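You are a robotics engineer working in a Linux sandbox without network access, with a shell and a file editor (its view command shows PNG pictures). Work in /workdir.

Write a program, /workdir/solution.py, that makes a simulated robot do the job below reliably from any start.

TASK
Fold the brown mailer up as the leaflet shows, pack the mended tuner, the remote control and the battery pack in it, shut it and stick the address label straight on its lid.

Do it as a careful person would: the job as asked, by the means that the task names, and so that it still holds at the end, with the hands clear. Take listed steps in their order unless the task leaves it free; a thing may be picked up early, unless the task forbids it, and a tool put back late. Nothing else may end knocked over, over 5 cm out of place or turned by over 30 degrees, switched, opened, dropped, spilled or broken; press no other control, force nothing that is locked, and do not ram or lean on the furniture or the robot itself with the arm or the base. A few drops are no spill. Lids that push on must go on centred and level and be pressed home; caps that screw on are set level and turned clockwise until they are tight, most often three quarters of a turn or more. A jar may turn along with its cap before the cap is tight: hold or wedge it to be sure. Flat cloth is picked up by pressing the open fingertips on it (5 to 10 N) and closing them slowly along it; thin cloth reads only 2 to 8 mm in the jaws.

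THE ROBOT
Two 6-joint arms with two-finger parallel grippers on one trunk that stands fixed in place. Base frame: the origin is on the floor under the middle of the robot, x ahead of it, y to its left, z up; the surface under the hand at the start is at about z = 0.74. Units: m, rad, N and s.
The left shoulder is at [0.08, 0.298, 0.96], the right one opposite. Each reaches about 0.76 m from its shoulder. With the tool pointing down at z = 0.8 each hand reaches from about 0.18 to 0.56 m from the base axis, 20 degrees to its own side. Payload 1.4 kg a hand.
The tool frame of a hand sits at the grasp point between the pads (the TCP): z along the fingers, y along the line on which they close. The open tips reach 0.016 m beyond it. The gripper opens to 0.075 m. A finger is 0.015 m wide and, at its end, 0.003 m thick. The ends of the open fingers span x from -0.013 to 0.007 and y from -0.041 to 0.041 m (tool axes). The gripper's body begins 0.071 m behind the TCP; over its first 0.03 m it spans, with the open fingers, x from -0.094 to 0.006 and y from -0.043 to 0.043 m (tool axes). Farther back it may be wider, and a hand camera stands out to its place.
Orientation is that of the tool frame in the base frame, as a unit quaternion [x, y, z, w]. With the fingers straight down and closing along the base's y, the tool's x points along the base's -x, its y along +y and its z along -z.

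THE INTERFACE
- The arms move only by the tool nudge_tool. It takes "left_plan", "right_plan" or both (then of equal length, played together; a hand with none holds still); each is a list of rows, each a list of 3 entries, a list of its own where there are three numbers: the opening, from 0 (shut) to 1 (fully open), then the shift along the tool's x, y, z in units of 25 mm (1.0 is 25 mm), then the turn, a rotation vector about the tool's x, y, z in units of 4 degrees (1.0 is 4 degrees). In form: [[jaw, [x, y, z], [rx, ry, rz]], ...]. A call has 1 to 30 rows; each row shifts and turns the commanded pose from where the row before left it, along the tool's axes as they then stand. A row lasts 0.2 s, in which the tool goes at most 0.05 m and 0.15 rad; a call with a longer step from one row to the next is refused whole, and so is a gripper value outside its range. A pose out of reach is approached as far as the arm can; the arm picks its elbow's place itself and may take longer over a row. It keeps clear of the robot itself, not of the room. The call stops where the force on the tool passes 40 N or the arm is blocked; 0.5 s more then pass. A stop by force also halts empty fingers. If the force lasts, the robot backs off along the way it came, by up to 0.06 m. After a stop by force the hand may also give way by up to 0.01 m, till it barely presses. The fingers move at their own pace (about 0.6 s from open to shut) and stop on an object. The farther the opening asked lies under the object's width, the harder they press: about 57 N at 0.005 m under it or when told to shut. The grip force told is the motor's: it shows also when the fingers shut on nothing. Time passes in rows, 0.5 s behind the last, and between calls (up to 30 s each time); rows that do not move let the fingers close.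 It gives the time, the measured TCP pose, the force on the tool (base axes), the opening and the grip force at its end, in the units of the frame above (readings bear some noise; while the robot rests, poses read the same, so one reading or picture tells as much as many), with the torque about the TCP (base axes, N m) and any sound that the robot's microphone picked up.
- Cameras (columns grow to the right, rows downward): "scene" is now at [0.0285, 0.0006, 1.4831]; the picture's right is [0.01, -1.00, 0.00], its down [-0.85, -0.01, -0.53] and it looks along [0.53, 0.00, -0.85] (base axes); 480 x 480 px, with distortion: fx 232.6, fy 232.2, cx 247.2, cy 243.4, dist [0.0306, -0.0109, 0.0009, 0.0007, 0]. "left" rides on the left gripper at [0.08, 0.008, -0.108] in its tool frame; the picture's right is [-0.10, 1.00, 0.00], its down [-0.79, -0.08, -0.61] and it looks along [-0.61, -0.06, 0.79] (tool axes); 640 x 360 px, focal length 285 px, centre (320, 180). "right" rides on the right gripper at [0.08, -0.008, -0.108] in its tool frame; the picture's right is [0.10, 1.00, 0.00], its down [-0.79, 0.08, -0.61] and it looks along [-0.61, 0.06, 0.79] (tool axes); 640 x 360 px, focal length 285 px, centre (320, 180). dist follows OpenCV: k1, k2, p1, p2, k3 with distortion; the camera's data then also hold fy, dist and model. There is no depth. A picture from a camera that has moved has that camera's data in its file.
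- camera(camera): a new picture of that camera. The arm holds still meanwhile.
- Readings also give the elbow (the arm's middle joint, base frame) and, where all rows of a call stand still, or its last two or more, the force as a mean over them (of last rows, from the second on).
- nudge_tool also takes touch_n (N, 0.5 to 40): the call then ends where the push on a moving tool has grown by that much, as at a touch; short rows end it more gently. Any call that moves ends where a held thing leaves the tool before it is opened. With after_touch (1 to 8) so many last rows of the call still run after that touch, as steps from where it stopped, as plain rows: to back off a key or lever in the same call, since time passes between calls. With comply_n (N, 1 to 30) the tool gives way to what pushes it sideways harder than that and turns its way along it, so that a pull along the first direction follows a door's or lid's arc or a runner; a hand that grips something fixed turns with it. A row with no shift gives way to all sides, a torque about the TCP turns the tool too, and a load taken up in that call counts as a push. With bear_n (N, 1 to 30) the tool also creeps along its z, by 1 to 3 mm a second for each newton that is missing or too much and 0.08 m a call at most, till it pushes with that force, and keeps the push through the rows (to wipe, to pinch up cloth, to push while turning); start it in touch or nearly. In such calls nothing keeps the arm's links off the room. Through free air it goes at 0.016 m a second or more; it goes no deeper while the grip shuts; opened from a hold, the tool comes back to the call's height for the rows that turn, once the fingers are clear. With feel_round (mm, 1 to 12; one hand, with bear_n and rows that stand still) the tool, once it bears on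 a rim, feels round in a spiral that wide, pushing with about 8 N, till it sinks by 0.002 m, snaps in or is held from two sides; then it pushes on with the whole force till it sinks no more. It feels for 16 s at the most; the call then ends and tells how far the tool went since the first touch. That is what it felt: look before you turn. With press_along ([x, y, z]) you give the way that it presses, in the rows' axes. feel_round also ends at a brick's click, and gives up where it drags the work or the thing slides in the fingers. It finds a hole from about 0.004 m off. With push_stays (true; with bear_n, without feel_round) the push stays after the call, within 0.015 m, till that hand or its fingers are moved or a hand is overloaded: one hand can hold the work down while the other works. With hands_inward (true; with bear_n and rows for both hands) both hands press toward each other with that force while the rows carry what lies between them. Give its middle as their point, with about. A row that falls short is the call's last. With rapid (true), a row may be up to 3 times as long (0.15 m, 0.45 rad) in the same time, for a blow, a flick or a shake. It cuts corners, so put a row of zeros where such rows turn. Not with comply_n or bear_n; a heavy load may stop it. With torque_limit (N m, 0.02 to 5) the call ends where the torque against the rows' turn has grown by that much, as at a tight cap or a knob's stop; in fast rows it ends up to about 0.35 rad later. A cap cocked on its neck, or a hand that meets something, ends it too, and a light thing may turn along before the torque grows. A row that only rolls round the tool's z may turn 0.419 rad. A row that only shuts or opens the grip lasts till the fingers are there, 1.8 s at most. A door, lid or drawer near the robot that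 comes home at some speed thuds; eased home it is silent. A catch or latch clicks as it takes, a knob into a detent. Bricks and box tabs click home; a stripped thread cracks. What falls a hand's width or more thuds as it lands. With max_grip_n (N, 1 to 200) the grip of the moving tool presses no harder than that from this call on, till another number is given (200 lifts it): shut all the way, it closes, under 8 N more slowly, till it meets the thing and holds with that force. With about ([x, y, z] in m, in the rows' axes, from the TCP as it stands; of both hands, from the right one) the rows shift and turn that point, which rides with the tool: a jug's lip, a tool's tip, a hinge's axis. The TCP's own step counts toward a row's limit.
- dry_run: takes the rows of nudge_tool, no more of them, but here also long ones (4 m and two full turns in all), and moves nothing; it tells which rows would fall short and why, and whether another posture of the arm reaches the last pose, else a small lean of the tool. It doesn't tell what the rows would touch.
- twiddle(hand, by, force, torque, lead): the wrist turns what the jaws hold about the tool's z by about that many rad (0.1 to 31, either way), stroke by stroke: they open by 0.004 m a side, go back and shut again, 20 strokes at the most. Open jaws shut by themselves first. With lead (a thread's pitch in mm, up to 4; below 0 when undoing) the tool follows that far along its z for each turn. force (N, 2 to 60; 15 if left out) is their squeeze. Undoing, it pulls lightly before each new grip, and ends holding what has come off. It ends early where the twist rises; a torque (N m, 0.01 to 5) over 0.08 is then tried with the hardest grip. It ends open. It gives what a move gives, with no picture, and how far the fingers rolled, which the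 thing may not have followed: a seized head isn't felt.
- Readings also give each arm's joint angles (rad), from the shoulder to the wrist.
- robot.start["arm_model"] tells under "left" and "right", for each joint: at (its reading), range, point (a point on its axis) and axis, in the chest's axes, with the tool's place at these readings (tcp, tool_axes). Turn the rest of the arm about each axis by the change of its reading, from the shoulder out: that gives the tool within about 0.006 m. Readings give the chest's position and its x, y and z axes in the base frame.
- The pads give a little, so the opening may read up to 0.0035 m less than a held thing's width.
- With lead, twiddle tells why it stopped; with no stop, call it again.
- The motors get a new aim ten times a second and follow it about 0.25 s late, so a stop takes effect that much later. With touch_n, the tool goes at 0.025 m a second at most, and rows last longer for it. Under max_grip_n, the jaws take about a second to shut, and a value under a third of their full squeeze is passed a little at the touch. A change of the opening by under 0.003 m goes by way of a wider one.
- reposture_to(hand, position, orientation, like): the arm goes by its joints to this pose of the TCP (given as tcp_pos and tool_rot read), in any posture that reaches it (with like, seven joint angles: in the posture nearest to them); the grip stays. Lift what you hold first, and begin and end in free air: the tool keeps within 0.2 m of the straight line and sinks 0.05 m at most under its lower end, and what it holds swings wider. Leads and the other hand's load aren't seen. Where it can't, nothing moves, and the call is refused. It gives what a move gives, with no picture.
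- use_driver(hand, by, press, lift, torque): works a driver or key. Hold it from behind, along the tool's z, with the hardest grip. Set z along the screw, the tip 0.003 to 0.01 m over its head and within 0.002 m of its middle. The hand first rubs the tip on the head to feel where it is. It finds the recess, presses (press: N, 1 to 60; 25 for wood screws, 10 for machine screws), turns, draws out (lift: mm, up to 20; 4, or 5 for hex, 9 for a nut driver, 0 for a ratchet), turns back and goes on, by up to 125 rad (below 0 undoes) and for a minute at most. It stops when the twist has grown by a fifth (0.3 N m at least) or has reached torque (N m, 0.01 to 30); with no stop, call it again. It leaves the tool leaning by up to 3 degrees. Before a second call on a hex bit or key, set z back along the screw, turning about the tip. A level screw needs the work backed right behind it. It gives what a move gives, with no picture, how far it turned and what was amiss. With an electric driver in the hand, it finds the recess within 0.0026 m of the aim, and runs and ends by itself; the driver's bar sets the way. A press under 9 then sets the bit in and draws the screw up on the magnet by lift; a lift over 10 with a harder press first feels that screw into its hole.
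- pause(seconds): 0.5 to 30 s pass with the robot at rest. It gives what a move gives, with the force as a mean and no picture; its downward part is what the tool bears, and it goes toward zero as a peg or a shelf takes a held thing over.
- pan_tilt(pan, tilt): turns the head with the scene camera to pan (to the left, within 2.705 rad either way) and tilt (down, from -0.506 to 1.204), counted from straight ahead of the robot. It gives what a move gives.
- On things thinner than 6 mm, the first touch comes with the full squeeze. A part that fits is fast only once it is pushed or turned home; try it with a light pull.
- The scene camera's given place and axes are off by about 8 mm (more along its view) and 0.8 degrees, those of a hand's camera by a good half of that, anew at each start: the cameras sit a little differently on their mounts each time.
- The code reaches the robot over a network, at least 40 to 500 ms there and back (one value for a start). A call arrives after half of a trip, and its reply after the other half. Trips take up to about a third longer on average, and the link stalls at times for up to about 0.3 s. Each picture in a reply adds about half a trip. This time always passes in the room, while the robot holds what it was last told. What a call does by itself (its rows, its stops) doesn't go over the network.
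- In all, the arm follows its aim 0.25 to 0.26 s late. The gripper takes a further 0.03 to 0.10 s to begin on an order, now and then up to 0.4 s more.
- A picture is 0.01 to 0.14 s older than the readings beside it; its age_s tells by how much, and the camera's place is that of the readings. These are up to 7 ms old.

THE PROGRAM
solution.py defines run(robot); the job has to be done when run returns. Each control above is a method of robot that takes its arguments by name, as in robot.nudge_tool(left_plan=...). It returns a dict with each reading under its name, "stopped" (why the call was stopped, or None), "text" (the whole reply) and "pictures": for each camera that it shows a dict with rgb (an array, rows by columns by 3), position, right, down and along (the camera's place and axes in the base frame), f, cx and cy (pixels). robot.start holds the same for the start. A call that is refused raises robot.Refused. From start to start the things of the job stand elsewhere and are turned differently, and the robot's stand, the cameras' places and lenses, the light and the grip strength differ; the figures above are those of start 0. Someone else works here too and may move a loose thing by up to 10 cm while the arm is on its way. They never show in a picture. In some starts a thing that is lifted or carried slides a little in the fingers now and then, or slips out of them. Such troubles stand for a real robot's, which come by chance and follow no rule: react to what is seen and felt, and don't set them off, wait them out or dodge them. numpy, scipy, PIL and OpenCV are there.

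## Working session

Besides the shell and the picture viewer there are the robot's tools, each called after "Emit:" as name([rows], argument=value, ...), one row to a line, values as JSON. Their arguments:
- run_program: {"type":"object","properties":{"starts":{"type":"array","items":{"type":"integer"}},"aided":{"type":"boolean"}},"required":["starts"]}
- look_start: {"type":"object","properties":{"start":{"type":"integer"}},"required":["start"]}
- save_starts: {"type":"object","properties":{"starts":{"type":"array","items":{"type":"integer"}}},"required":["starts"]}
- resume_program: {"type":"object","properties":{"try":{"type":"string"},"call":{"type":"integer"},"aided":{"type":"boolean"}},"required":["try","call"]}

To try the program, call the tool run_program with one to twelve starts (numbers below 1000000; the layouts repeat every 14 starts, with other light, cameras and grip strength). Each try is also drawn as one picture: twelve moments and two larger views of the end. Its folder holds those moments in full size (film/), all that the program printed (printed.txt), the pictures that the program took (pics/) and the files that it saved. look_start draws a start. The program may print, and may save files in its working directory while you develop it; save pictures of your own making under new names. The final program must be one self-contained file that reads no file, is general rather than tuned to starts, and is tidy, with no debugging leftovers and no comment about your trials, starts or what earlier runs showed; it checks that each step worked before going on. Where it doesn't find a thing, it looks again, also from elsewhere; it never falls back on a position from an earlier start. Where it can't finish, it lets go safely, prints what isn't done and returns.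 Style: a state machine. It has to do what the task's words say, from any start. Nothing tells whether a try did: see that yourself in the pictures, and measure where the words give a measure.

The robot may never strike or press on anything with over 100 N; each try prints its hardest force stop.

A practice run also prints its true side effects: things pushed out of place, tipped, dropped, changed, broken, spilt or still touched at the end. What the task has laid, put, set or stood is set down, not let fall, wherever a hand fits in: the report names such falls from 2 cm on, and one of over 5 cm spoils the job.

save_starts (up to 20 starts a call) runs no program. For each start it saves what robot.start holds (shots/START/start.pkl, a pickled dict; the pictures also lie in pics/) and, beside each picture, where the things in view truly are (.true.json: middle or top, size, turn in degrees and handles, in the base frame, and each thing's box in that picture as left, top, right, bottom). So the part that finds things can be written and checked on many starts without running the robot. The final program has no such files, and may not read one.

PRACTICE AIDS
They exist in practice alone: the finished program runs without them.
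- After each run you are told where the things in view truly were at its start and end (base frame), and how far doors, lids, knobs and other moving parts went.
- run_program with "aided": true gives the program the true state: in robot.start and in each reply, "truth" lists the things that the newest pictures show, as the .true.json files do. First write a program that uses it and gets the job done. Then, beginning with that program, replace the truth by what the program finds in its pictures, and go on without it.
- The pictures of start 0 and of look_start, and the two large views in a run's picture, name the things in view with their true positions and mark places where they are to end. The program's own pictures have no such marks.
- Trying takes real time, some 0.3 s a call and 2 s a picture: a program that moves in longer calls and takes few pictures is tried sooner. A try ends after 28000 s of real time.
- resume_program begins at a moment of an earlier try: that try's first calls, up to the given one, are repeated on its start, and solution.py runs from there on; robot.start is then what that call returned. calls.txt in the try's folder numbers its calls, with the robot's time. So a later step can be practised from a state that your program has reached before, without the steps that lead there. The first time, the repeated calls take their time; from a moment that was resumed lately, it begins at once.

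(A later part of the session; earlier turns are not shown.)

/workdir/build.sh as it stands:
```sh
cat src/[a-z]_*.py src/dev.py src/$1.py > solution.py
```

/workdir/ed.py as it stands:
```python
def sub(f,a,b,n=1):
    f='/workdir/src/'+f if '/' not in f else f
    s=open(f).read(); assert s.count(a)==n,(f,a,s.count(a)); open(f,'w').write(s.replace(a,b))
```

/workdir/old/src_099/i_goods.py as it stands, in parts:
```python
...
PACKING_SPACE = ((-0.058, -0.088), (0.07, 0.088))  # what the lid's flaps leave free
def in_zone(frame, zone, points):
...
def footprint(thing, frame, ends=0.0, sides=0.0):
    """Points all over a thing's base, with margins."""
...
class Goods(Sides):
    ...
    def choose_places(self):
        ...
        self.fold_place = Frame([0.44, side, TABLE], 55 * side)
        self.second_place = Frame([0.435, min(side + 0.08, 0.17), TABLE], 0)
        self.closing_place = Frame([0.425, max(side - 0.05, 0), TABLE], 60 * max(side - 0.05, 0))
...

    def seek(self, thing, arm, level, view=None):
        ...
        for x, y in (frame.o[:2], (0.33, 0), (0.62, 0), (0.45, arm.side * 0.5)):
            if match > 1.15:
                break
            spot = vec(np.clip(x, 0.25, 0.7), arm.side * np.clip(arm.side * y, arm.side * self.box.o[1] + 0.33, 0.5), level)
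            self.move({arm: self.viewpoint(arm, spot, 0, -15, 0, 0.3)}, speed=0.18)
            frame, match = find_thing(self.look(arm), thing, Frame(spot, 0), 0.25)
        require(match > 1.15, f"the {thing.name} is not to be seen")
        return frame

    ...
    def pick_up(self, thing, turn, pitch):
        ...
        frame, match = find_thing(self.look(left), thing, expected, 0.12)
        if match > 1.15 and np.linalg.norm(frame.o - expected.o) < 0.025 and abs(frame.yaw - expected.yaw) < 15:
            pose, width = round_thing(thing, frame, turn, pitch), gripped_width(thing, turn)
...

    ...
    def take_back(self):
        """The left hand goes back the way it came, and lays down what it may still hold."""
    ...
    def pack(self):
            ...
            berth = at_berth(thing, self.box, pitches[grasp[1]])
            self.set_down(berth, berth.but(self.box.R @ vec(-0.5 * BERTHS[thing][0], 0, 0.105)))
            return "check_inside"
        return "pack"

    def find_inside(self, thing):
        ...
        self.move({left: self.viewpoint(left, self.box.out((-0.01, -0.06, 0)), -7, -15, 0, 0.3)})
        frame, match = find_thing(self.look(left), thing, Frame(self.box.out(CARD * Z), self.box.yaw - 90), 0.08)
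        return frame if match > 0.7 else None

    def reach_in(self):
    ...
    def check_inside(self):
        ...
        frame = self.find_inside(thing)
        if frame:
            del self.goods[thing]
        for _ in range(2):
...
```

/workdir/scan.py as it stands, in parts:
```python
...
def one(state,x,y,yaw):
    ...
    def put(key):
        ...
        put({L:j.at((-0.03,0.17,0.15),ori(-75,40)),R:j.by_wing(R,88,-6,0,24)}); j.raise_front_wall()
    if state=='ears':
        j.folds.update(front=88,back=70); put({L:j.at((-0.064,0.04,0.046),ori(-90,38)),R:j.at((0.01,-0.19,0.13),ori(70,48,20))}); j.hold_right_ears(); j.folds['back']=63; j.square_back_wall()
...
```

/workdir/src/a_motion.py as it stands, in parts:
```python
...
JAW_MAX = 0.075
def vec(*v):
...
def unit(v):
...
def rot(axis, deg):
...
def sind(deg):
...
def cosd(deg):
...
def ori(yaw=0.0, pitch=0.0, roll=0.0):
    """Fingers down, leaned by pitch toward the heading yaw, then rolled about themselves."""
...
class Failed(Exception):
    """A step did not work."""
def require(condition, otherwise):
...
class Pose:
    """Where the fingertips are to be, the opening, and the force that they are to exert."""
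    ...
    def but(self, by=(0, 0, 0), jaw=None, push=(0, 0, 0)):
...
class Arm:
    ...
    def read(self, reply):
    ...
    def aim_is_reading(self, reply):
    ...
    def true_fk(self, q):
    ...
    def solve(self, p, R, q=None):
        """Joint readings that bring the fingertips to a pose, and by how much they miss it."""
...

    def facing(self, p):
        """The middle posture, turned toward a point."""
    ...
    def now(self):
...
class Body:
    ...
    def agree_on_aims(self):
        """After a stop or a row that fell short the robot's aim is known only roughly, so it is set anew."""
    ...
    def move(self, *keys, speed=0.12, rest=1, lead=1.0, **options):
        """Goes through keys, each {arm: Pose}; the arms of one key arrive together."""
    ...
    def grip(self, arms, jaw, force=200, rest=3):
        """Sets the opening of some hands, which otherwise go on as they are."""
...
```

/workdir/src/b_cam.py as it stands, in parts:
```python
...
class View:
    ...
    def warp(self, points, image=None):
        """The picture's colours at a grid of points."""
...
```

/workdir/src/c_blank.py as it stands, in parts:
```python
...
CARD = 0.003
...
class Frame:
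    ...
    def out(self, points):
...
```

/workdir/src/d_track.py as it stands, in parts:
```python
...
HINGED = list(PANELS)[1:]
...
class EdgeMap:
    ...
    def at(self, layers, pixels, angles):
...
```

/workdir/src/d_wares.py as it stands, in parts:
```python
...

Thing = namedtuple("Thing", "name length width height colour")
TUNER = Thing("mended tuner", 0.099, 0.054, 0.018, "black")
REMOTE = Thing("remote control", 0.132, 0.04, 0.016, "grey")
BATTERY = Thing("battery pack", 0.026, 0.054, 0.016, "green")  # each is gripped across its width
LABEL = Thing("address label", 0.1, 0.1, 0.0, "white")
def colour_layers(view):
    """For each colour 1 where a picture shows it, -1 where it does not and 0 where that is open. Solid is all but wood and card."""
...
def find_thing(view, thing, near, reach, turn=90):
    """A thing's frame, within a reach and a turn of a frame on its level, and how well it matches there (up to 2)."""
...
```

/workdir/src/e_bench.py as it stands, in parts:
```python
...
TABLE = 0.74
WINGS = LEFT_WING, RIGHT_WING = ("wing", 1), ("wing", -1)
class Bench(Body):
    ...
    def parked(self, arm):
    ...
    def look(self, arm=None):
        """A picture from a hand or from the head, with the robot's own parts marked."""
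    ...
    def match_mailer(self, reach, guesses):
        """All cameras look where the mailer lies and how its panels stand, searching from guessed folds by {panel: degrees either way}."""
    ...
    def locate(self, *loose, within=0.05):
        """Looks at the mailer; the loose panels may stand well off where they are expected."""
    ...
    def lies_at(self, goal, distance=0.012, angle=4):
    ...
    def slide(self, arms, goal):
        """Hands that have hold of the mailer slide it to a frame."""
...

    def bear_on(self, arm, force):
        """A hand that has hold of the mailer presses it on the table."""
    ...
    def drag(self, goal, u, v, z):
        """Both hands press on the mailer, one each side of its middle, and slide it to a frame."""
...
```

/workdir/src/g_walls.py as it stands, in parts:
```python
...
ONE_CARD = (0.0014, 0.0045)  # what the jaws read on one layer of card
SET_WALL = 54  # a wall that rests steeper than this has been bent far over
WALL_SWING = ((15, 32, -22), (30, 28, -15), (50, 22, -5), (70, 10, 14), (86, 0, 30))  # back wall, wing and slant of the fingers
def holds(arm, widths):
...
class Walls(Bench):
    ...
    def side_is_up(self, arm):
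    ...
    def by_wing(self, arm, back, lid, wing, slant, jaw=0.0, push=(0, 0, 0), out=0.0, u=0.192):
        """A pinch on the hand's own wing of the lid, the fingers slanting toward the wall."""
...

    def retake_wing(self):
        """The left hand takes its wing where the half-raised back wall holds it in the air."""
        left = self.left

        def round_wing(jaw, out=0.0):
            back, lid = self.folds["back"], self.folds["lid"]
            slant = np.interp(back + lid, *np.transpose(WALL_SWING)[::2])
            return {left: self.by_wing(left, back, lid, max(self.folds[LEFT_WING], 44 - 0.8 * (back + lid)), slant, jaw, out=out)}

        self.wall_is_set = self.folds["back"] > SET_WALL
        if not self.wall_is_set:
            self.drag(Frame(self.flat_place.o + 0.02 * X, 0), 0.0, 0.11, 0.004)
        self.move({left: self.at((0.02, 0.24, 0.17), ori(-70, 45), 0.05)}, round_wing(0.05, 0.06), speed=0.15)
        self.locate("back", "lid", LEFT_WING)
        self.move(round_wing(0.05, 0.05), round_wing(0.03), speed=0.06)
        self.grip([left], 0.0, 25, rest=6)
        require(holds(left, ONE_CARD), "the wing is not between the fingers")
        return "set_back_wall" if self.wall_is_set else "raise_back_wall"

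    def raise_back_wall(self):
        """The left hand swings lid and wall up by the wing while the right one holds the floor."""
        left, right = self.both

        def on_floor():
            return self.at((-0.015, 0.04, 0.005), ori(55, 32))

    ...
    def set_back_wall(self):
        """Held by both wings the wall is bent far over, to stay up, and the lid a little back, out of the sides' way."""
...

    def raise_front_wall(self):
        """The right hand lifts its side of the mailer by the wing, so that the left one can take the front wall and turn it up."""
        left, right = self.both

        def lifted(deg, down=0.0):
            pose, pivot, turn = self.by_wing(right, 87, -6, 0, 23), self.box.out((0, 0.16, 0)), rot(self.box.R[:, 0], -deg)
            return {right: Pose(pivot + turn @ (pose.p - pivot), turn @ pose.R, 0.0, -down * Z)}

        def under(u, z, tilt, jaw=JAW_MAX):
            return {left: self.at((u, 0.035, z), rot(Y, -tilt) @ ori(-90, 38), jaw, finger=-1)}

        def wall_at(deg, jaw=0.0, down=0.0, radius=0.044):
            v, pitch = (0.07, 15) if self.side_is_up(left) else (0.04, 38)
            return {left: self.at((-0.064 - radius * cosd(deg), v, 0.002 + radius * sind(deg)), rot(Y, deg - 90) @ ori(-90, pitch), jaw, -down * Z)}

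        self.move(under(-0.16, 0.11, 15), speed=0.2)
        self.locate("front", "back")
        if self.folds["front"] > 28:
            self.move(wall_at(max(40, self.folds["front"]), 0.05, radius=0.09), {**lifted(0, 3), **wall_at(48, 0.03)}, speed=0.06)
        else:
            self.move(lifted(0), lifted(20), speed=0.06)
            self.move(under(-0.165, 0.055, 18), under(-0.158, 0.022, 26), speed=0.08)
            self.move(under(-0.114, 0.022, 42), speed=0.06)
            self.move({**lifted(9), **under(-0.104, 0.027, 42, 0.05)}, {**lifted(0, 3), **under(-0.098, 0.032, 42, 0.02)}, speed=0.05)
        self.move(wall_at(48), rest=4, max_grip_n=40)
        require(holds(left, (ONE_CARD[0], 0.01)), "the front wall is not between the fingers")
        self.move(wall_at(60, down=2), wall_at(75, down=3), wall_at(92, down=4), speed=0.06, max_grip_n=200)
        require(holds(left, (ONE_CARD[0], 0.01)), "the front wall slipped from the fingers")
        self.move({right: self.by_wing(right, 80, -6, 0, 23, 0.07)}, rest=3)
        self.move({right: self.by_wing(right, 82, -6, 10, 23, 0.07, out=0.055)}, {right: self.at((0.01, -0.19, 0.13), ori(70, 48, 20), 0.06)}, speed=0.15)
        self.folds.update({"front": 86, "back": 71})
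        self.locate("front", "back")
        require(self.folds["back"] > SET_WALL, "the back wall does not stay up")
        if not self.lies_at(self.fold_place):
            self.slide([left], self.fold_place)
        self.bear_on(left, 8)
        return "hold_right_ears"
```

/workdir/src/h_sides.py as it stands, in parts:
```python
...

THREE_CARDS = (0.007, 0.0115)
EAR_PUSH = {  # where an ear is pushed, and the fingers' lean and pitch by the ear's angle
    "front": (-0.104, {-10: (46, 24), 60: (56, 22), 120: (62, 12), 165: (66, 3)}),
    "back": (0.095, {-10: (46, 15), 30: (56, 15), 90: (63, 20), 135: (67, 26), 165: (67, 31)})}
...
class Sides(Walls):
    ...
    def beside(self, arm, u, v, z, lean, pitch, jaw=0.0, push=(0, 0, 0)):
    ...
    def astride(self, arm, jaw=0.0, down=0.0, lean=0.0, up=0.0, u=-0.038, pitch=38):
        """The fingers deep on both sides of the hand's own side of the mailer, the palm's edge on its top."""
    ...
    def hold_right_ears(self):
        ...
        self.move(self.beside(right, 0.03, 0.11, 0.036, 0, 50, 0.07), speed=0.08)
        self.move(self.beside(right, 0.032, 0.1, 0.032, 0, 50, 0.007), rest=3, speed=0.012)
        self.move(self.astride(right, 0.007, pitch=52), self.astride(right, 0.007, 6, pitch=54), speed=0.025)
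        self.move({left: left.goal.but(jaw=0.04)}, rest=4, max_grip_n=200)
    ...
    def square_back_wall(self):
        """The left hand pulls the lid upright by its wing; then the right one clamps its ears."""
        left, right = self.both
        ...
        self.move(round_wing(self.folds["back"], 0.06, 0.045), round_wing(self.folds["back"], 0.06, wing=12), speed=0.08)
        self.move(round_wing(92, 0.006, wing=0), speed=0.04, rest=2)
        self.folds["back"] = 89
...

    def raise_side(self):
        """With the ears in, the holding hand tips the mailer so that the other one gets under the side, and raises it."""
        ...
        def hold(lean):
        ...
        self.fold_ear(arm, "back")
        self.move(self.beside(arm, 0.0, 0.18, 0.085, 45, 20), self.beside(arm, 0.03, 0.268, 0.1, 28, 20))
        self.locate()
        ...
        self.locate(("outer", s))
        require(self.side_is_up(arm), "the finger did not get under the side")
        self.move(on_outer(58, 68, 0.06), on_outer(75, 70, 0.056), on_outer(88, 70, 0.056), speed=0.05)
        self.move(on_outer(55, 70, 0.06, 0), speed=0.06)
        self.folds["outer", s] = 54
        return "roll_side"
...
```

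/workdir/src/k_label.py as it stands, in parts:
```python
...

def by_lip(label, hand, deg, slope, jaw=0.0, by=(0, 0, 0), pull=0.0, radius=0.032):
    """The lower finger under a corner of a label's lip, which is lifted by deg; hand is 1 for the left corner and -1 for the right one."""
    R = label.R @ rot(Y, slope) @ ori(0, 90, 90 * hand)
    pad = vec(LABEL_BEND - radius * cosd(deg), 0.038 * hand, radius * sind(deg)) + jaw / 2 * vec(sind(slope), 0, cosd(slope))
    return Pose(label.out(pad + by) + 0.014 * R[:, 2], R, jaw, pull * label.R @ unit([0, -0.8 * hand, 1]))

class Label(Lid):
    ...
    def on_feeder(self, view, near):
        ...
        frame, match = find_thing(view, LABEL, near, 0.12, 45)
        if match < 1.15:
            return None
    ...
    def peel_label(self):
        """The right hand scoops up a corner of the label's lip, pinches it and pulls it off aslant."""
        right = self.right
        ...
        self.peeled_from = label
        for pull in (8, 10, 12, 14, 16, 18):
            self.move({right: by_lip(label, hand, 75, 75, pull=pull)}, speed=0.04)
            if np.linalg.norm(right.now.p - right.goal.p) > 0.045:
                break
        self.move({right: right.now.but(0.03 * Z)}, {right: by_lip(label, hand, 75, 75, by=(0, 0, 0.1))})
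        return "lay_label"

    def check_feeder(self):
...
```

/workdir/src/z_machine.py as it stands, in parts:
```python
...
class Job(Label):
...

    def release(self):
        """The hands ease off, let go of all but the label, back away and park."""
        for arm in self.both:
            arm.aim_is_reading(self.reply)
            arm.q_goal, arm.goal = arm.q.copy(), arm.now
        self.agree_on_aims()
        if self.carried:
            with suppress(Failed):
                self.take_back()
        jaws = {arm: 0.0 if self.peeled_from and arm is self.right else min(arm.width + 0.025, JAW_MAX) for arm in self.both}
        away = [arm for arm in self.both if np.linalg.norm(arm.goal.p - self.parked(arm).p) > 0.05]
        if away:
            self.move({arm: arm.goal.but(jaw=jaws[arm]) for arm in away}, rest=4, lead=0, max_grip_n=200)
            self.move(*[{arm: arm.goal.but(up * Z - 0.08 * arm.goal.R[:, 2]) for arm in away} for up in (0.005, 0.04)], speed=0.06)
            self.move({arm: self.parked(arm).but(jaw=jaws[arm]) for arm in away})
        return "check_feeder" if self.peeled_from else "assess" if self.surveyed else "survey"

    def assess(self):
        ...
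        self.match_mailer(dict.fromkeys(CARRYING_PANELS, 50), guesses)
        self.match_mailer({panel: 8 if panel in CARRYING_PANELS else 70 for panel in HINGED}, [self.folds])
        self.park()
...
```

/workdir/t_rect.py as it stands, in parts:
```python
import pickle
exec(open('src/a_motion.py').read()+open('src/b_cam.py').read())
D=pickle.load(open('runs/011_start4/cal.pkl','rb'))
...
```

```bash
cd /workdir; python3 - <<'E'
from ed import sub
# label
sub('k_label.py','''def by_lip(label, hand, deg, slope, jaw=0.0, by=(0, 0, 0), pull=0.0, radius=0.032):''','''def by_lip(label, hand, deg, slope, jaw=0.0, by=(0, 0, 0), radius=0.032):''')
sub('k_label.py','0.038 * hand','0.04 * hand')
sub('k_label.py',', R, jaw, pull * label.R @ unit([0, -0.8 * hand, 1]))',', R, jaw)')
sub('k_label.py','pinches it and pulls it off aslant.','pinches it and pulls, rolling a little so that it peels from that corner.')
sub('k_label.py','''        for pull in (8, 10, 12, 14, 16, 18):
            self.move({right: by_lip(label, hand, 75, 75, pull=pull)}, speed=0.04)
            if np.linalg.norm(right.now.p - right.goal.p) > 0.045:
                break
        self.move({right: right.now.but(0.03 * Z)}, {right: by_lip(label, hand, 75, 75, by=(0, 0, 0.1))})
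        return "lay_label"
''','''        self.move({right: by_lip(label, hand, 78, 78).but(push=4 * Z)}, speed=0.04)
        taut = right.now
        for rolls in ((1, 2, 3, 4, 5), (5, 7, 9), (9, 12), (12, 16)):
            for roll in rolls:
                pull = np.interp(roll, (1, 5, 16), (6, 10, 14))
                self.move({right: Pose(taut.p, rot(label.R[:, 0], hand * roll) @ taut.R, 0.0, label.R @ vec(-0.2 * pull, 0.5 * roll * hand, pull))}, speed=0.04)
            self.move({right: taut.but(0.02 * Z)}, speed=0.04)
            if right.now.p[2] > taut.p[2] + 0.009:
                self.move({right: taut.but(0.1 * Z)})
                return "lay_label"
        self.peeled_from = None
        raise Failed("the label does not come off its feeder")
''')
# goods
sub('d_wares.py','''"name length width height colour")''','''"name length width height colour sure", defaults=[1.15])  # sure: the match that rules out a mistake''')
sub('d_wares.py','''0.016, "green")''','''0.016, "green", 0.9)''')
sub('i_goods.py','''            if match > 1.15:
                break
            spot = vec(np.clip(x, 0.25, 0.7), arm.side * np.clip(arm.side * y, arm.side * self.box.o[1] + 0.33, 0.5), level)
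''','''            if match > thing.sure:
                break
            clear = arm.side * self.box.o[1] + 0.33 - 0.4 * max(0, x - 0.44)
            spot = vec(np.clip(x, 0.25, 0.75), arm.side * np.clip(arm.side * y, clear, 0.5), level)
''')
sub('i_goods.py','require(match > 1.15,','require(match > thing.sure,')
sub('i_goods.py','if match > 1.15 and','if match > thing.sure and')
sub('k_label.py','if match < 1.15:','if match < LABEL.sure:')
sub('i_goods.py','''0, 0.105)))
            return "check_inside"''','''0, 0.105)))
            self.goods[thing] = Frame(berth.p, self.box.yaw - 90)
            return "check_inside"''')
sub('i_goods.py','''        frame, match = find_thing(self.look(left), thing, Frame(self.box.out(CARD * Z), self.box.yaw - 90), 0.08)
        return frame if match > 0.7 else None
''','''        view = self.look(left)
        frame, match = find_thing(view, thing, Frame(self.box.out(CARD * Z), self.box.yaw - 90), 0.08)
        shown = view.warp(footprint(thing, frame, -0.005, -0.005)[None] + thing.height * Z, colour_layers(view)[thing.colour]).mean()
        return frame if match > thing.sure - 0.5 and shown > 0.1 else None
''')
sub('i_goods.py','''        if frame:
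            del self.goods[thing]''','''        if frame or in_zone(self.box, PACKING_SPACE, self.goods[thing].o):
            del self.goods[thing]''')
sub('i_goods.py','''        self.second_place =''','''        self.wall_place, self.side_place = Frame([0.435, side, TABLE], -8), Frame([0.44, side, TABLE], -4)
        self.second_place =''')
# walls
s=open('src/g_walls.py').read()
a=s.index('    def retake_wing'); b=s.index('    def raise_back_wall')
s=s[:a]+'''    def retake_wing(self):
        """A hand takes its wing where the half-raised back wall holds it in the air."""
        self.wall_is_set = self.folds["back"] > SET_WALL
        arm = self.right if self.wall_is_set and self.box.yaw < self.fold_place.yaw else self.left

        def round_wing(jaw, out=0.0):
            back, lid = self.folds["back"], self.folds["lid"]
            slant = np.interp(back + lid, *np.transpose(WALL_SWING)[::2])
            return {arm: self.by_wing(arm, back, lid, max(self.folds["wing", arm.side], 44 - 0.8 * (back + lid), -5), slant, jaw, out=out)}

        if not self.wall_is_set:
            self.drag(Frame(self.flat_place.o + 0.02 * X, 0), 0.0, 0.11, 0.004)
        self.move({arm: self.at((0.02, arm.side * 0.24, 0.17), ori(-arm.side * 70, 45), 0.06)}, round_wing(0.06, 0.06), speed=0.15)
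        self.locate("back", "lid")
        self.move(round_wing(0.06, 0.05), round_wing(0.05 if self.wall_is_set else 0.03), speed=0.06)
        self.grip([arm], 0.0, 60 if self.wall_is_set else 25, rest=6)
        require(holds(arm, ONE_CARD), "the wing is not between the fingers")
        if not self.wall_is_set:
            return "raise_back_wall"
        if arm is self.right:
            return "raise_front_wall"
        self.slide([arm], self.fold_place)
        return "set_back_wall"

'''+s[b:]
a=s.index('    def raise_front_wall')
s=s[:a]+'''    def raise_front_wall(self):
        """The right hand lifts its side of the mailer by the wing, so that the left one can take the front wall and turn it up."""
        left, right = self.both

        def lifted(deg, down=0.0):
            pivot, turn = self.box.out((0, 0.16, 0)), rot(self.box.R[:, 0], -deg)
            return {right: Pose(pivot + turn @ (level.p - pivot), turn @ level.R, 0.0, -down * Z)}

        def under(u, z, tilt, jaw=JAW_MAX):
            return {left: self.at((u, 0.035, z), rot(Y, -tilt) @ ori(-90, 38), jaw, finger=-1)}

        def wall_at(deg, jaw=0.0, down=0.0, radius=0.044):
            v, pitch = (0.07, 15) if self.side_is_up(left) else (0.04, 38)
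            return {left: self.at((-0.064 - radius * cosd(deg), v, 0.002 + radius * sind(deg)), rot(Y, deg - 90) @ ori(-90, pitch), jaw, -down * Z)}

        self.box = self.wall_place
        level = self.by_wing(right, 80, -2, 0, 23)
        for _ in range(3):
            self.move(lifted(6), lifted(0), speed=0.06)
            self.move(under(-0.16, 0.11, 15), speed=0.2)
            self.locate("front", "back")
            if self.folds["front"] > 28:
                self.move(wall_at(max(40, self.folds["front"]), 0.05, radius=0.09), {**lifted(0, 3), **wall_at(48, 0.03)}, speed=0.06)
            else:
                self.move(lifted(20), speed=0.06)
                self.move(under(-0.165, 0.055, 18), under(-0.158, 0.022, 26), speed=0.08)
                self.move(under(-0.118, 0.022, 46, 0.055), under(-0.11, 0.024, 46, 0.028), speed=0.05)
                self.move({**lifted(10), **under(-0.103, 0.03, 46, 0.012)}, {**lifted(0, 3), **wall_at(46)}, speed=0.04, max_grip_n=40)
            self.move(wall_at(48), rest=4, max_grip_n=40)
            if holds(left, (ONE_CARD[0], 0.01)):
                break
            self.move({**lifted(0), **under(-0.17, 0.05, 30, 0.04)})
        require(holds(left, (ONE_CARD[0], 0.01)), "the front wall is not between the fingers")
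        self.move(wall_at(60, down=2), wall_at(75, down=3), wall_at(92, down=4), speed=0.06, max_grip_n=200)
        require(holds(left, (ONE_CARD[0], 0.01)), "the front wall slipped from the fingers")
        self.move({right: self.by_wing(right, 78, -3, 0, 23, 0.07)}, rest=3)
        self.move({right: self.by_wing(right, 80, -3, 10, 23, 0.07, out=0.055)}, {right: self.at((0.01, -0.19, 0.13), ori(70, 48, 20), 0.06)}, speed=0.15)
        self.folds.update({"front": 86, "back": 71})
        self.locate("front", "back")
        require(self.folds["back"] > SET_WALL, "the back wall does not stay up")
        self.slide_home(left, self.fold_place)
        self.bear_on(left, 8)
        return "hold_right_ears"
'''
open('src/g_walls.py','w').write(s)
sub('e_bench.py','''    def bear_on(self''','''    def slide_home(self, arm, goal):
        """A hand that has hold of the mailer slides it till it is seen to lie at a frame."""
        for _ in range(3):
            if self.lies_at(goal):
                return
            self.slide([arm], goal)
            self.locate()

    def bear_on(self''')
# sides
sub('h_sides.py','''THREE_CARDS = (0.007, 0.0115)
''','''THREE_CARDS = (0.007, 0.0115)
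SLOT = 0.0095  # an opening in which two ears can slide
''')
sub('h_sides.py','0, 50, 0.007)','0, 50, SLOT)')
sub('h_sides.py','self.astride(right, 0.007, pitch=52), self.astride(right, 0.007, 6, pitch=54)','self.astride(right, SLOT, pitch=52), self.astride(right, SLOT, 6, pitch=54)')
s=open('src/h_sides.py').read()
a=s.index('        self.move(round_wing(92, 0.006, wing=0)'); b=s.index('    def raise_side')
s=s[:a]+'''        self.move(round_wing(84, 0.006, wing=0), {**round_wing(92, 0.006, wing=0), **self.astride(right, SLOT, 8)}, speed=0.04, rest=2)
        self.folds["back"] = 89
        self.locate("back")
        if self.folds["back"] < 86.5:
            self.move({left: left.goal.but(-min(0.012, 0.12 * cosd(self.folds["back"])) * self.box.R[:, 0])}, speed=0.04)
        self.grip([right], 0.0)
        require(holds(right, ONE_CARD), "the ears are not between the fingers")
        self.move({**self.astride(right, down=9), **round_wing(89, 0.06, 0.012)}, rest=3)
        self.move({left: left.goal.but(0.055 * self.box.R[:, 0])}, speed=0.06)
        self.move(round_wing(89, 0.06, 0.012), round_wing(89, 0.06, 0.055),
                  {left: self.at((0.0, 0.19, 0.15 if self.side_is_up(left) else 0.11), ori(-70, 50, -30))}, speed=0.15)
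        self.locate("front", "back")
        require(min(self.folds["front"], self.folds["back"]) > 80, "the ears do not hold the walls up")
        self.slide_home(right, self.side_place)
        self.move(self.astride(right, down=9), speed=0.04)
        return "raise_side"

'''+s[b:]
s=s.replace('''"""The left hand pulls the lid upright by its wing; then the right one clamps its ears."""''','''"""The left hand pulls the wall upright by the lid's wing, the right one clamps its ears, and the lid is bent back out of the sides' way."""''')
a=s.index('        self.move(self.beside(arm, 0.0, 0.18, 0.085, 45, 20)'); b=s.index('        require(self.side_is_up(arm), "the finger')
s=s[:a]+'''        self.move(self.beside(arm, 0.0, 0.18, 0.085, 45, 20))
        for lean in (14, 17):
            self.move(self.beside(arm, 0.03, 0.268, 0.1, 28, 20))
            self.locate()
            self.move(hold(lean), speed=0.05)
            self.move(self.beside(arm, 0.03, 0.268, 0.05, 28, 20), self.beside(arm, 0.02, 0.225, 0.048, 40, 22), speed=0.06)
            self.move({**hold(10), **self.beside(arm, 0.0, 0.185, 0.042, 58, 22)}, {**hold(0), **on_outer(42, 68, 0.065)}, speed=0.05)
            self.folds["outer", s] = 38
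            self.locate(("outer", s))
            if self.side_is_up(arm):
                break
            self.move(self.beside(arm, 0.03, 0.268, 0.06, 40, 20))
'''+s[b:]
open('src/h_sides.py','w').write(s)
sub('h_sides.py','''on_outer(88, 70, 0.056), speed=0.05)
''','''on_outer(88, 70, 0.056), speed=0.05)
        require(np.linalg.norm(arm.now.p - arm.goal.p) < 0.03, "the side does not come up")
''')
# machine
s=open('src/z_machine.py').read()
a=s.index('    def release'); b=s.index('        return "check_feeder" if')
s=s[:a]+'''    def release(self):
        """The hands ease off, let go of all but the label, back away and park; one that holds the mailer goes last."""
        for arm in self.both:
            arm.aim_is_reading(self.reply)
            arm.q_goal, arm.goal = arm.q.copy(), arm.now
        self.agree_on_aims()
        if self.carried:
            with suppress(Failed):
                self.take_back()
        for arm in sorted(self.both, key=lambda arm: holds(arm, (ONE_CARD[0], THREE_CARDS[1]))):
            if np.linalg.norm(arm.goal.p - self.parked(arm).p) > 0.05:
                jaw = 0.0 if self.peeled_from and arm is self.right else min(arm.width + 0.025, JAW_MAX)
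                self.move({arm: arm.goal.but(jaw=jaw)}, rest=4, lead=0, max_grip_n=200)
                back = arm.goal.but(0.005 * Z - 0.08 * arm.goal.R[:, 2])
                self.move({arm: back}, {arm: back.but(np.clip(TABLE + 0.18 - back.p[2], 0.01, 0.07) * Z)}, speed=0.06)
                self.move(*[{arm: pose} for pose in arm.by_joints(self.parked(arm).but(jaw=jaw))])
'''+s[b:]
s=s.replace('''self.match_mailer({panel: 8 if panel in CARRYING_PANELS else 70 for panel in HINGED}, [self.folds])''','''self.match_mailer({panel: 8 if panel in CARRYING_PANELS else 20 if panel in WINGS and self.goods else 70 for panel in HINGED}, [self.folds])''')
open('src/z_machine.py','w').write(s)
sub('a_motion.py','''    def facing(self, p):''','''    def by_joints(self, pose):
        """A way to a pose on which the joints turn evenly, so that it stays within reach, and the hand does not sink."""
        last, lowest = self.solve(pose.p, pose.R, self.facing(pose.p))[0], min(self.goal.p[2], pose.p[2])
        way = [Pose(*self.true_fk(q)[:2], pose.jaw) for q in np.linspace(self.q_goal, last, 12)]
        return [step.but(max(0, lowest - step.p[2]) * Z) for step in way]

    def facing(self, p):''')
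E
grep -n 'def track_mailer' -A32 src/d_track.py | grep -n 'reach' ; cat runs/101_*/log.txt | grep -E '^[0-9]+ (lift|shut)' | cut -c1-110
sed -i 's/j.folds.update({.back.:85,.lid.:-3})/&; j.slide_home=lambda *a:None/' scan.py
python3 scan.py front "(-0.05,0.03,0.11)" "(0.42,0.435,0.45)" "(-14,-8,-2)" | sed 's/raise_f/rf/g; s/   */  /g'; python3 scan.py ears "(-0.05,0.03,0.11)" "(0.43,0.44,0.45)" "(-3,0,3,6,9)" | sed 's/fold_ea/fe/g; s/square_/sq/g; s/   */  /g'
```

```text
38 shut 1 [0. 0. 0.] [0. 0. 0.] [-3. -1.  1.] [ 0.09 -0.01  0.08] L 0 -92.0 F 0 [0. 0. 0.]
45 lift 0.025 [-2. -2. 23.] [-0.1  0.8 -0.3] [-1. -1. -3.] [ 0.02 -0.08  0.06] L 27 -93.0 F 0 [0. 0. 0.]
48 lift 0.1 [-2. -1. 99.] [ 0.   0.4 -0.3] [ 0. -0. -2.] [-0.07 -0.01  0.03] L 81 -94.0 F 0 [0. 0. 0.]
37 shut 1 [0. 0. 0.] [0. 0. 0.] [-7. -1.  4.] [-0.09 -0.02  0.07] L 0 -93.0 F 0 [0. 0. 0.]
44 lift 0.025 [-1. -3. 24.] [-0.5  0.3 -0.2] [-0. -0. -3.] [ 0.   -0.02  0.03] L 27 -93.0 F 0 [0. 0. 0.]
47 lift 0.1 [ -0.  -1. 101.] [-0.1  0.1 -0.2] [ 0. -1. -1.] [-0.08 -0.05  0.03] L 80 -95.0 F 0 [0. 0. 0.]
37 shut 1 [0. 0. 0.] [0. 0. 0.] [-1.  2. -5.] [ 0.11 -0.05  0.01] L 0 -90.0 F 0 [0. 0. 0.]
47 lift 0.025 [-1. -0. 25.] [ 0.2  0.  -0.2] [-0. -1. -3.] [-0.   -0.07  0.06] L 29 -90.0 F 0 [0. 0. 0.]
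50 lift 0.1 [ -0.   0. 101.] [ 0.3  0.3 -0.1] [-1. -0. -1.] [ 0.01 -0.06  0.05] L 80 -92.0 F 0 [0. 0. 0.]
37 shut 1 [ 1. -0.  1.] [-0.  -0.1 -0. ] [-3. -2. -4.] [ 0.09 -0.03  0.11] L 0 -102.0 F 0 [0. 0. 0.]
58 lift 0.025 [-3. -1. 24.] [-0.2  0.5 -0.4] [-0. -1. -2.] [-0.03 -0.03  0.02] L 27 -102.0 F 0 [0. 0. 0.]
61 lift 0.1 [-3.  0. 98.] [-0.   0.5 -0. ] [-0. -0. -2.] [-0.01 -0.05 -0.09] L 80 -104.0 F 0 [0. 0. 0.]
== front y -0.05  cols yaw (-14, -8, -2)
0.42 rf+26body:11  rf+26body:18  rf+26body:22  
0.435 .  rf+26body:10  rf+26body:16  
0.45 .  .  rf+24r:4J4  
== front y 0.03  cols yaw (-14, -8, -2)
0.42 rf+26body:14  rf+26body:22  rf+26body:26  
0.435 .  rf+26body:16  rf+26body:22  
0.45 .  .  rf+24r:14J34  
== front y 0.11  cols yaw (-14, -8, -2)
0.42 rf+26l:3J3  rf+26l:11J3  rf+26l:16J3  
0.435 .  rf+26l:4J3  rf+26l:9J3  
0.45 .  .  rf+26body:14  
== ears y -0.05  cols yaw (-3, 0, 3, 6, 9)
0.43 fe+7beam:6r  .  .  .  .  
0.44 .  .  .  .  .  
0.45 .  .  .  .  .  
== ears y 0.03  cols yaw (-3, 0, 3, 6, 9)
0.43 fe+7beam:6r  .  .  .  .  
0.44 sq+10l:3J34  .  .  .  .  
0.45 sq+10l:4J3  .  .  .  .  
== ears y 0.11  cols yaw (-3, 0, 3, 6, 9)
0.43 sq+11l:14J4  sq+11l:10J4  sq+11l:6J4  .  .  
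0.44 sq+11l:15J4  sq+11l:10J4  sq+11l:6J46  sq+11l:2J4  .  
0.45 sq+11l:16J4  sq+11l:11J4  sq+11l:7J4  sq+11l:3J4  .  
```

```bash
cd /workdir; python3 - <<'E'
from ed import sub
sub('i_goods.py','Frame([0.435, side, TABLE], -8)','Frame([0.44, side, TABLE], -13)')
E
python3 scan.py front "(-0.05,0.03,0.11)" "(0.43,0.44,0.455)" "(-20,-13,-9)" | sed 's/raise_f/rf/g; s/   */  /g'; bash build.sh exp60; (timeout 500 python3 mock.py 6 2>&1 | tail -32 | cut -c1-150)
```

```text
== front y -0.05  cols yaw (-20, -13, -9)
0.43 .  .  rf+26body:12  
0.44 .  .  .  
0.455 .  .  .  
== front y 0.03  cols yaw (-20, -13, -9)
0.43 .  rf+26body:10  rf+26body:17  
0.44 .  .  rf+26body:11  
0.455 .  .  .  
== front y 0.11  cols yaw (-20, -13, -9)
0.43 .  .  rf+26l:6J3  
0.44 .  .  .  
0.455 .  .  .  
time 807 calls 335
PLAN [0.33  0.105] []
PLAN remote control [0.34 0.38] 22 (0, 25) -> [0.62 0.44] 14 1s
PLAN mended tuner [0.49 0.35] -19 (0, 20) -> [0.47 0.42] -4 1s
PLAN battery pack [0.64 0.27] 52 (180, 35) -> [0.65 0.32] 2 1s
#74 set_back_wall+22 <- miss left 25 [  -5   25  108   52   42 -112]
#75 set_back_wall+23 <- miss left 20 [ -10   50   72   82   32 -109]
#76 set_back_wall+25 <- miss left 4 [  -9   55   61   82   32 -104]
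#78 set_back_wall+27 <- miss left 8 [ -9   8 116  45  51 -75]
#108 square_back_wall+11 <- miss left 4 [ -12   52   73   78   20 -110]
#246 bend_lid_wings+15 <- miss left 7 [ -3  43  59  82  45 -90]; miss right 3 [ 11  53  42  82  44 -77]
#247 bend_lid_wings+17 <- miss left 5 [  2  46  64  75  44 -87]
#256 bend_tuck+2 <- miss left 6 [ -2  42  51  82  30 -82]
#257 bend_tuck+6 <- miss left 4 [  5  43  57  69  30 -74]
#259 bend_tuck+10 <- miss left 5 [ 10  26 150 -82  43 -92]
#263 lower_lid+7 <- miss left 6 [ -11   53   67   82   17 -112]
#268 lower_lid+18 <- miss left 3 [ -12   26  140  -14   11 -112]
#269 tuck_in+12 <- miss left 3 [ -7  20 104  62  30 -97]
#281 drag+12 <- hands 8 plate plate 3/4
#282 drag+14 <- hands 8 plate plate 1/3
#283 drag+15 <- hands 8 plate plate 1/8
#284 drag+16 <- hands 8 plate plate 1/12
#291 peel_label+8 <- room -2 f+ feeder r 7/13
#302 lay_label+10 <- hands 5 f- plate 17/18
#303 lay_label+11 <- hands 1 f- plate 5/19
```

```bash
cd /workdir; python3 - <<'E'
from ed import sub
sub('./scan.py',"    if state=='ears':","""    if state=='set':
        j.folds.update(back=82,lid=5); j.fold_place=Frame([0.43,y,TABLE],55*y); here=j.box; j.box=Frame([0.35,y,TABLE],0)
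        def loc(*a):
            if j.folds['back']==72: j.box=here; j.bad.clear()
        j.locate=loc
        put({L:j.by_wing(L,84,3,0,30),R:j.at((-0.03,-0.1,0.1),ori(55,35,30))}); j.set_back_wall()
        j.bad={k:v for k,v in j.bad.items() if k[-3:-1] in('21','22','23') or 'b' in k[-4:]}
    if state=='ears':""")
E
python3 scan.py set "(-0.05,0.03,0.07,0.11)" "(0.38,0.395)" "(-8,-3,2,6,10,14)" | sed 's/set_bac//g; s/   */  /g'
```

```text
== set y -0.05  cols yaw (-8, -3, 2, 6, 10, 14)
0.38 +21r:23J3  +21r:14J3  +21body:10  +21body:12  +21body:13  +21beam:22l  
0.395 +21r:17J3  +21r:8J3  +21l:3J4  +21body:10  +21body:13  +23r:15J46  
== set y 0.03  cols yaw (-8, -3, 2, 6, 10, 14)
0.38 +22l:26J6  +22l:19J6  +22l:11J6  +21l:14J3  +21l:22J3  +21l:30J3  
0.395 +22l:26J6  +22l:19J6  +22l:12J6  +21l:7J3  +21l:16J3  +21l:24J3  
== set y 0.07  cols yaw (-8, -3, 2, 6, 10, 14)
0.38 +22l:35J6  +22l:28J6  +22l:21J6  +22l:16J6  +21l:18J3  +21l:26J3  
0.395 +22l:35J6  +22l:28J6  +22l:21J6  +22l:16J6  +21l:13J3  +21l:22J3  
== set y 0.11  cols yaw (-8, -3, 2, 6, 10, 14)
0.38 +22l:45J6  +22l:38J6  +22l:31J6  +22l:26J6  +22l:21J6  +21beam:22l  
0.395 +22l:45J6  +22l:38J6  +22l:31J6  +22l:26J6  +22l:20J6  +21l:14J3  
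```

Emit:
run_program(starts=[43,44,45,46,47,48,49,50,51,52,53,55], aided=true)

```text
start 43: the program ran to its end; ended at 1185 s after 723 calls; force stops 0; side effects: none; picture: runs/102_start43/film.png
truly, at the start (base frame, m): brown mailer middle [0.36, 0.023, 0.741], turned -110.0 degrees; mended tuner middle [0.29, 0.265, 0.749], turned -13.0 degrees; brown mailer inside top [0.364, 0.022, 0.743], turned -110.0 degrees; remote control middle [0.441, 0.327, 0.748], turned -100.0 degrees; battery pack middle [0.659, 0.235, 0.748], turned 19.0 degrees; address label middle [0.321, -0.304, 0.815], turned -121.0 degrees; brown mailer left front ear middle [0.312, 0.179, 0.741], turned to -0.0 degrees (shut 90.0, open 0.0); brown mailer right front ear middle [0.222, -0.063, 0.741], turned to -0.0 degrees (shut 90.0, open 0.0); brown mailer right outer wall middle [0.312, -0.108, 0.741], turned to 0.0 degrees (shut 90.0, open 0.0); brown mailer right wall top middle [0.298, -0.145, 0.741], turned to 0.0 degrees (shut 90.0, open 0.0); brown mailer left wall top middle [0.423, 0.192, 0.741], turned to 0.0 degrees (shut 90.0, open 0.0); brown mailer left outer wall middle [0.409, 0.154, 0.741], turned to -0.0 degrees (shut 90.0, open 0.0); brown mailer left inner wall middle [0.437, 0.229, 0.741], turned to 0.0 degrees (shut 90.0, open 0.0); brown mailer right inner wall middle [0.284, -0.182, 0.741], turned to 0.0 degrees (shut 90.0, open 0.0); brown mailer front wall middle [0.267, 0.058, 0.741], turned to 0.0 degrees (shut 90.0, open 0.0); brown mailer right back ear middle [0.408, -0.132, 0.741], turned to 0.0 degrees (shut 90.0, open 0.0)
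truly, at the end (base frame, m): brown mailer middle [0.44, -0.058, 0.741], turned -77.0 degrees; remote control middle [0.404, -0.066, 0.751], turned -167.0 degrees; address label middle [0.323, -0.304, 0.815], turned -119.0 degrees; label feeder middle [0.352, -0.32, 0.777], turned -119.0 degrees; folded grey t-shirt middle [0.458, 0.561, 0.769], turned -89.0 degrees; folded grey t-shirt middle [0.475, 0.566, 0.749], turned -91.0 degrees; brown mailer right front ear middle [0.38, -0.175, 0.782], turned to 89.3 degrees (shut 90.0, open 0.0); green t-shirt middle [0.628, -0.406, 0.763], its own corners (two of the hem, then the upper outer ends) [[0.696, -0.346, 0.746], [0.612, -0.427, 0.742], [0.585, -0.241, 0.741], [0.75, -0.314, 0.742]], the middle of its top edge [0.644, -0.27, 0.748], 21% lying open; brown mailer right outer wall middle [0.463, -0.159, 0.778], turned to 89.6 degrees (shut 90.0, open 0.0)
truly, parts that move: brown mailer left front ear turns from 90 (shut) to 0 (open) degrees: -0 at the start, -0 to 152 on the way, 89.3 at the end; brown mailer right front ear turns from 90 (shut) to 0 (open) degrees: -0 at the start, -0 to 172 on the way, 89.3 at the end; brown mailer right outer wall turns from 90 (shut) to 0 (open) degrees: 0 at the start, -0.3 to 91.9 on the way, 89.6 at the end; brown mailer right wall top turns from 90 (shut) to 0 (open) degrees: 0 at the start, 0 to 86.2 on the way, 82.3 at the end; brown mailer left wall top turns from 90 (shut) to 0 (open) degrees: 0 at the start, 0 to 83.3 on the way, 80.8 at the end; brown mailer left outer wall turns from 90 (shut) to 0 (open) degrees: -0 at the start, -0 to 92.5 on the way, 89.7 at the end; brown mailer left inner wall turns from 90 (shut) to 0 (open) degrees: 0 at the start, 0 to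 115.5 on the way, 98.5 at the end; brown mailer right inner wall turns from 90 (shut) to 0 (open) degrees: 0 at the start, -0.1 to 111.3 on the way, 97.1 at the end

start 44: the program ran to its end; ended at 1027 s after 671 calls; force stops 0; side effects: none; picture: runs/102_start44/film.png
truly, at the start (base frame, m): brown mailer middle [0.424, -0.03, 0.741], turned -92.0 degrees; mended tuner middle [0.594, 0.285, 0.749], turned -173.0 degrees; brown mailer inside top [0.428, -0.03, 0.743], turned -92.0 degrees; remote control middle [0.351, 0.251, 0.748], turned -22.0 degrees; battery pack middle [0.74, 0.183, 0.748], turned 116.0 degrees; address label middle [0.368, -0.364, 0.815], turned -98.0 degrees; label feeder middle [0.401, -0.368, 0.777], turned -98.0 degrees; brown mailer left front ear middle [0.329, 0.102, 0.741], turned to -0.0 degrees (shut 90.0, open 0.0); brown mailer left inner wall middle [0.431, 0.189, 0.741], turned to 0.0 degrees (shut 90.0, open 0.0); brown mailer left wall top middle [0.43, 0.15, 0.741], turned to 0.0 degrees (shut 90.0, open 0.0); brown mailer left outer wall middle [0.429, 0.11, 0.741], turned to 0.0 degrees (shut 90.0, open 0.0); brown mailer front wall middle [0.324, -0.027, 0.741], turned to 0.0 degrees (shut 90.0, open 0.0); brown mailer right inner wall middle [0.418, -0.249, 0.741], turned to 0.0 degrees (shut 90.0, open 0.0); brown mailer left back ear middle [0.527, 0.096, 0.741], turned to 0.0 degrees (shut 90.0, open 0.0); brown mailer right wall top middle [0.419, -0.209, 0.741], turned to 0.0 degrees (shut 90.0, open 0.0); brown mailer right front ear middle [0.321, -0.155, 0.741], turned to -0.0 degrees (shut 90.0, open 0.0)
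truly, at the end (base frame, m): address label middle [0.452, -0.076, 0.814], turned -66.0 degrees; label feeder middle [0.401, -0.368, 0.777], turned -98.0 degrees; folded grey t-shirt middle [0.508, 0.511, 0.769], turned -89.0 degrees; folded grey t-shirt middle [0.525, 0.516, 0.749], turned -91.0 degrees; brown mailer right front ear middle [0.452, -0.164, 0.779], turned to 89.7 degrees (shut 90.0, open 0.0); range knob middle [0.545, 0.75, 0.76], turned -90.0 degrees; brown mailer right wall top middle [0.487, -0.147, 0.815], turned to 87.6 degrees (shut 90.0, open 0.0)
truly, parts that move: brown mailer left front ear turns from 90 (shut) to 0 (open) degrees: -0 at the start, -0 to 172 on the way, 89.6 at the end; brown mailer left inner wall turns from 90 (shut) to 0 (open) degrees: 0 at the start, -0.1 to 111.6 on the way, 90.3 at the end; brown mailer left wall top turns from 90 (shut) to 0 (open) degrees: 0 at the start, 0 to 99.3 on the way, 89 at the end; brown mailer left outer wall turns from 90 (shut) to 0 (open) degrees: 0 at the start, 0 to 90.4 on the way, 89.6 at the end; brown mailer front wall turns from 90 (shut) to 0 (open) degrees: 0 at the start, 0 to 92.1 on the way, 84.4 at the end; brown mailer right inner wall turns from 90 (shut) to 0 (open) degrees: 0 at the start, -0.1 to 105.3 on the way, 91.9 at the end; brown mailer left back ear turns from 90 (shut) to 0 (open) degrees: 0 at the start, -5.3 to 171.3 on the way, 89.6 at the end; brown mailer right wall top turns from 90 (shut) to 0 (open) degrees: 0 at the start, 0 to 91.5 on the way, 87.6 at the end

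start 45: the program ran to its end; ended at 1116 s after 669 calls; force stops 0; side effects: none; picture: runs/102_start45/film.png
truly, at the start (base frame, m): brown mailer middle [0.349, -0.102, 0.742], turned -105.0 degrees; mended tuner middle [0.548, 0.152, 0.749], turned 28.0 degrees; brown mailer inside top [0.353, -0.103, 0.743], turned -105.0 degrees; remote control middle [0.367, 0.258, 0.748], turned -90.0 degrees; battery pack middle [0.278, 0.143, 0.748], turned 127.0 degrees; address label middle [0.328, -0.455, 0.815], turned -108.0 degrees; brown mailer left front ear middle [0.286, 0.048, 0.742], turned to 0.0 degrees (shut 90.0, open 0.0); brown mailer left inner wall middle [0.405, 0.11, 0.742], turned to -0.0 degrees (shut 90.0, open 0.0); brown mailer left wall top middle [0.395, 0.072, 0.742], turned to -0.0 degrees (shut 90.0, open 0.0); brown mailer left outer wall middle [0.385, 0.033, 0.742], turned to 0.0 degrees (shut 90.0, open 0.0); brown mailer right front ear middle [0.221, -0.201, 0.742], turned to -0.0 degrees (shut 90.0, open 0.0); brown mailer right outer wall middle [0.314, -0.237, 0.742], turned to -0.0 degrees (shut 90.0, open 0.0); brown mailer right wall top middle [0.304, -0.276, 0.742], turned to 0.0 degrees (shut 90.0, open 0.0); brown mailer front wall middle [0.252, -0.077, 0.742], turned to -0.0 degrees (shut 90.0, open 0.0); brown mailer left back ear middle [0.478, -0.003, 0.742], turned to 0.0 degrees (shut 90.0, open 0.0); brown mailer right inner wall middle [0.294, -0.314, 0.742], turned to 0.0 degrees (shut 90.0, open 0.0)
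truly, at the end (base frame, m): address label middle [0.455, -0.078, 0.814], turned -72.0 degrees; label feeder middle [0.36, -0.465, 0.777], turned -108.0 degrees; folded grey t-shirt middle [0.409, 0.461, 0.769], turned -89.0 degrees; folded grey t-shirt middle [0.426, 0.466, 0.749], turned -91.0 degrees; range knob middle [0.445, 0.7, 0.76], turned -90.0 degrees; parts board middle [0.425, 0.755, 0.75], turned -90.0 degrees; green t-shirt middle [0.578, -0.506, 0.763], its own corners (two of the hem, then the upper outer ends) [[0.646, -0.447, 0.746], [0.562, -0.527, 0.742], [0.54, -0.335, 0.741], [0.7, -0.414, 0.741]], the middle of its top edge [0.594, -0.371, 0.748], 21% lying open; display block middle [0.507, 0.71, 0.755], turned -90.0 degrees; brown mailer right front ear middle [0.449, -0.163, 0.779], turned to 89.5 degrees (shut 90.0, open 0.0); brown mailer right wall top middle [0.486, -0.151, 0.815], turned to 87.3 degrees (shut 90.0, open 0.0)
truly, parts that move: brown mailer left front ear turns from 90 (shut) to 0 (open) degrees: 0 at the start, 0 to 172 on the way, 89.6 at the end; brown mailer left inner wall turns from 90 (shut) to 0 (open) degrees: -0 at the start, -0 to 110.8 on the way, 89.2 at the end; brown mailer left wall top turns from 90 (shut) to 0 (open) degrees: -0 at the start, -0 to 99.4 on the way, 90.1 at the end; brown mailer left outer wall turns from 90 (shut) to 0 (open) degrees: 0 at the start, 0 to 90.4 on the way, 89.6 at the end; brown mailer right front ear turns from 90 (shut) to 0 (open) degrees: -0 at the start, -0 to 172 on the way, 89.5 at the end; brown mailer right outer wall turns from 90 (shut) to 0 (open) degrees: -0 at the start, -0.1 to 90.4 on the way, 89.6 at the end; brown mailer right wall top turns from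 90 (shut) to 0 (open) degrees: 0 at the start, -0.2 to 91.9 on the way, 87.3 at the end; brown mailer front wall turns from 90 (shut) to 0 (open) degrees: -0 at the start, -0 to 91.6 on the way, 84.5 at the end

start 46: the program ran to its end; ended at 1049 s after 675 calls; force stops 0; side effects: none; picture: runs/102_start46/film.png
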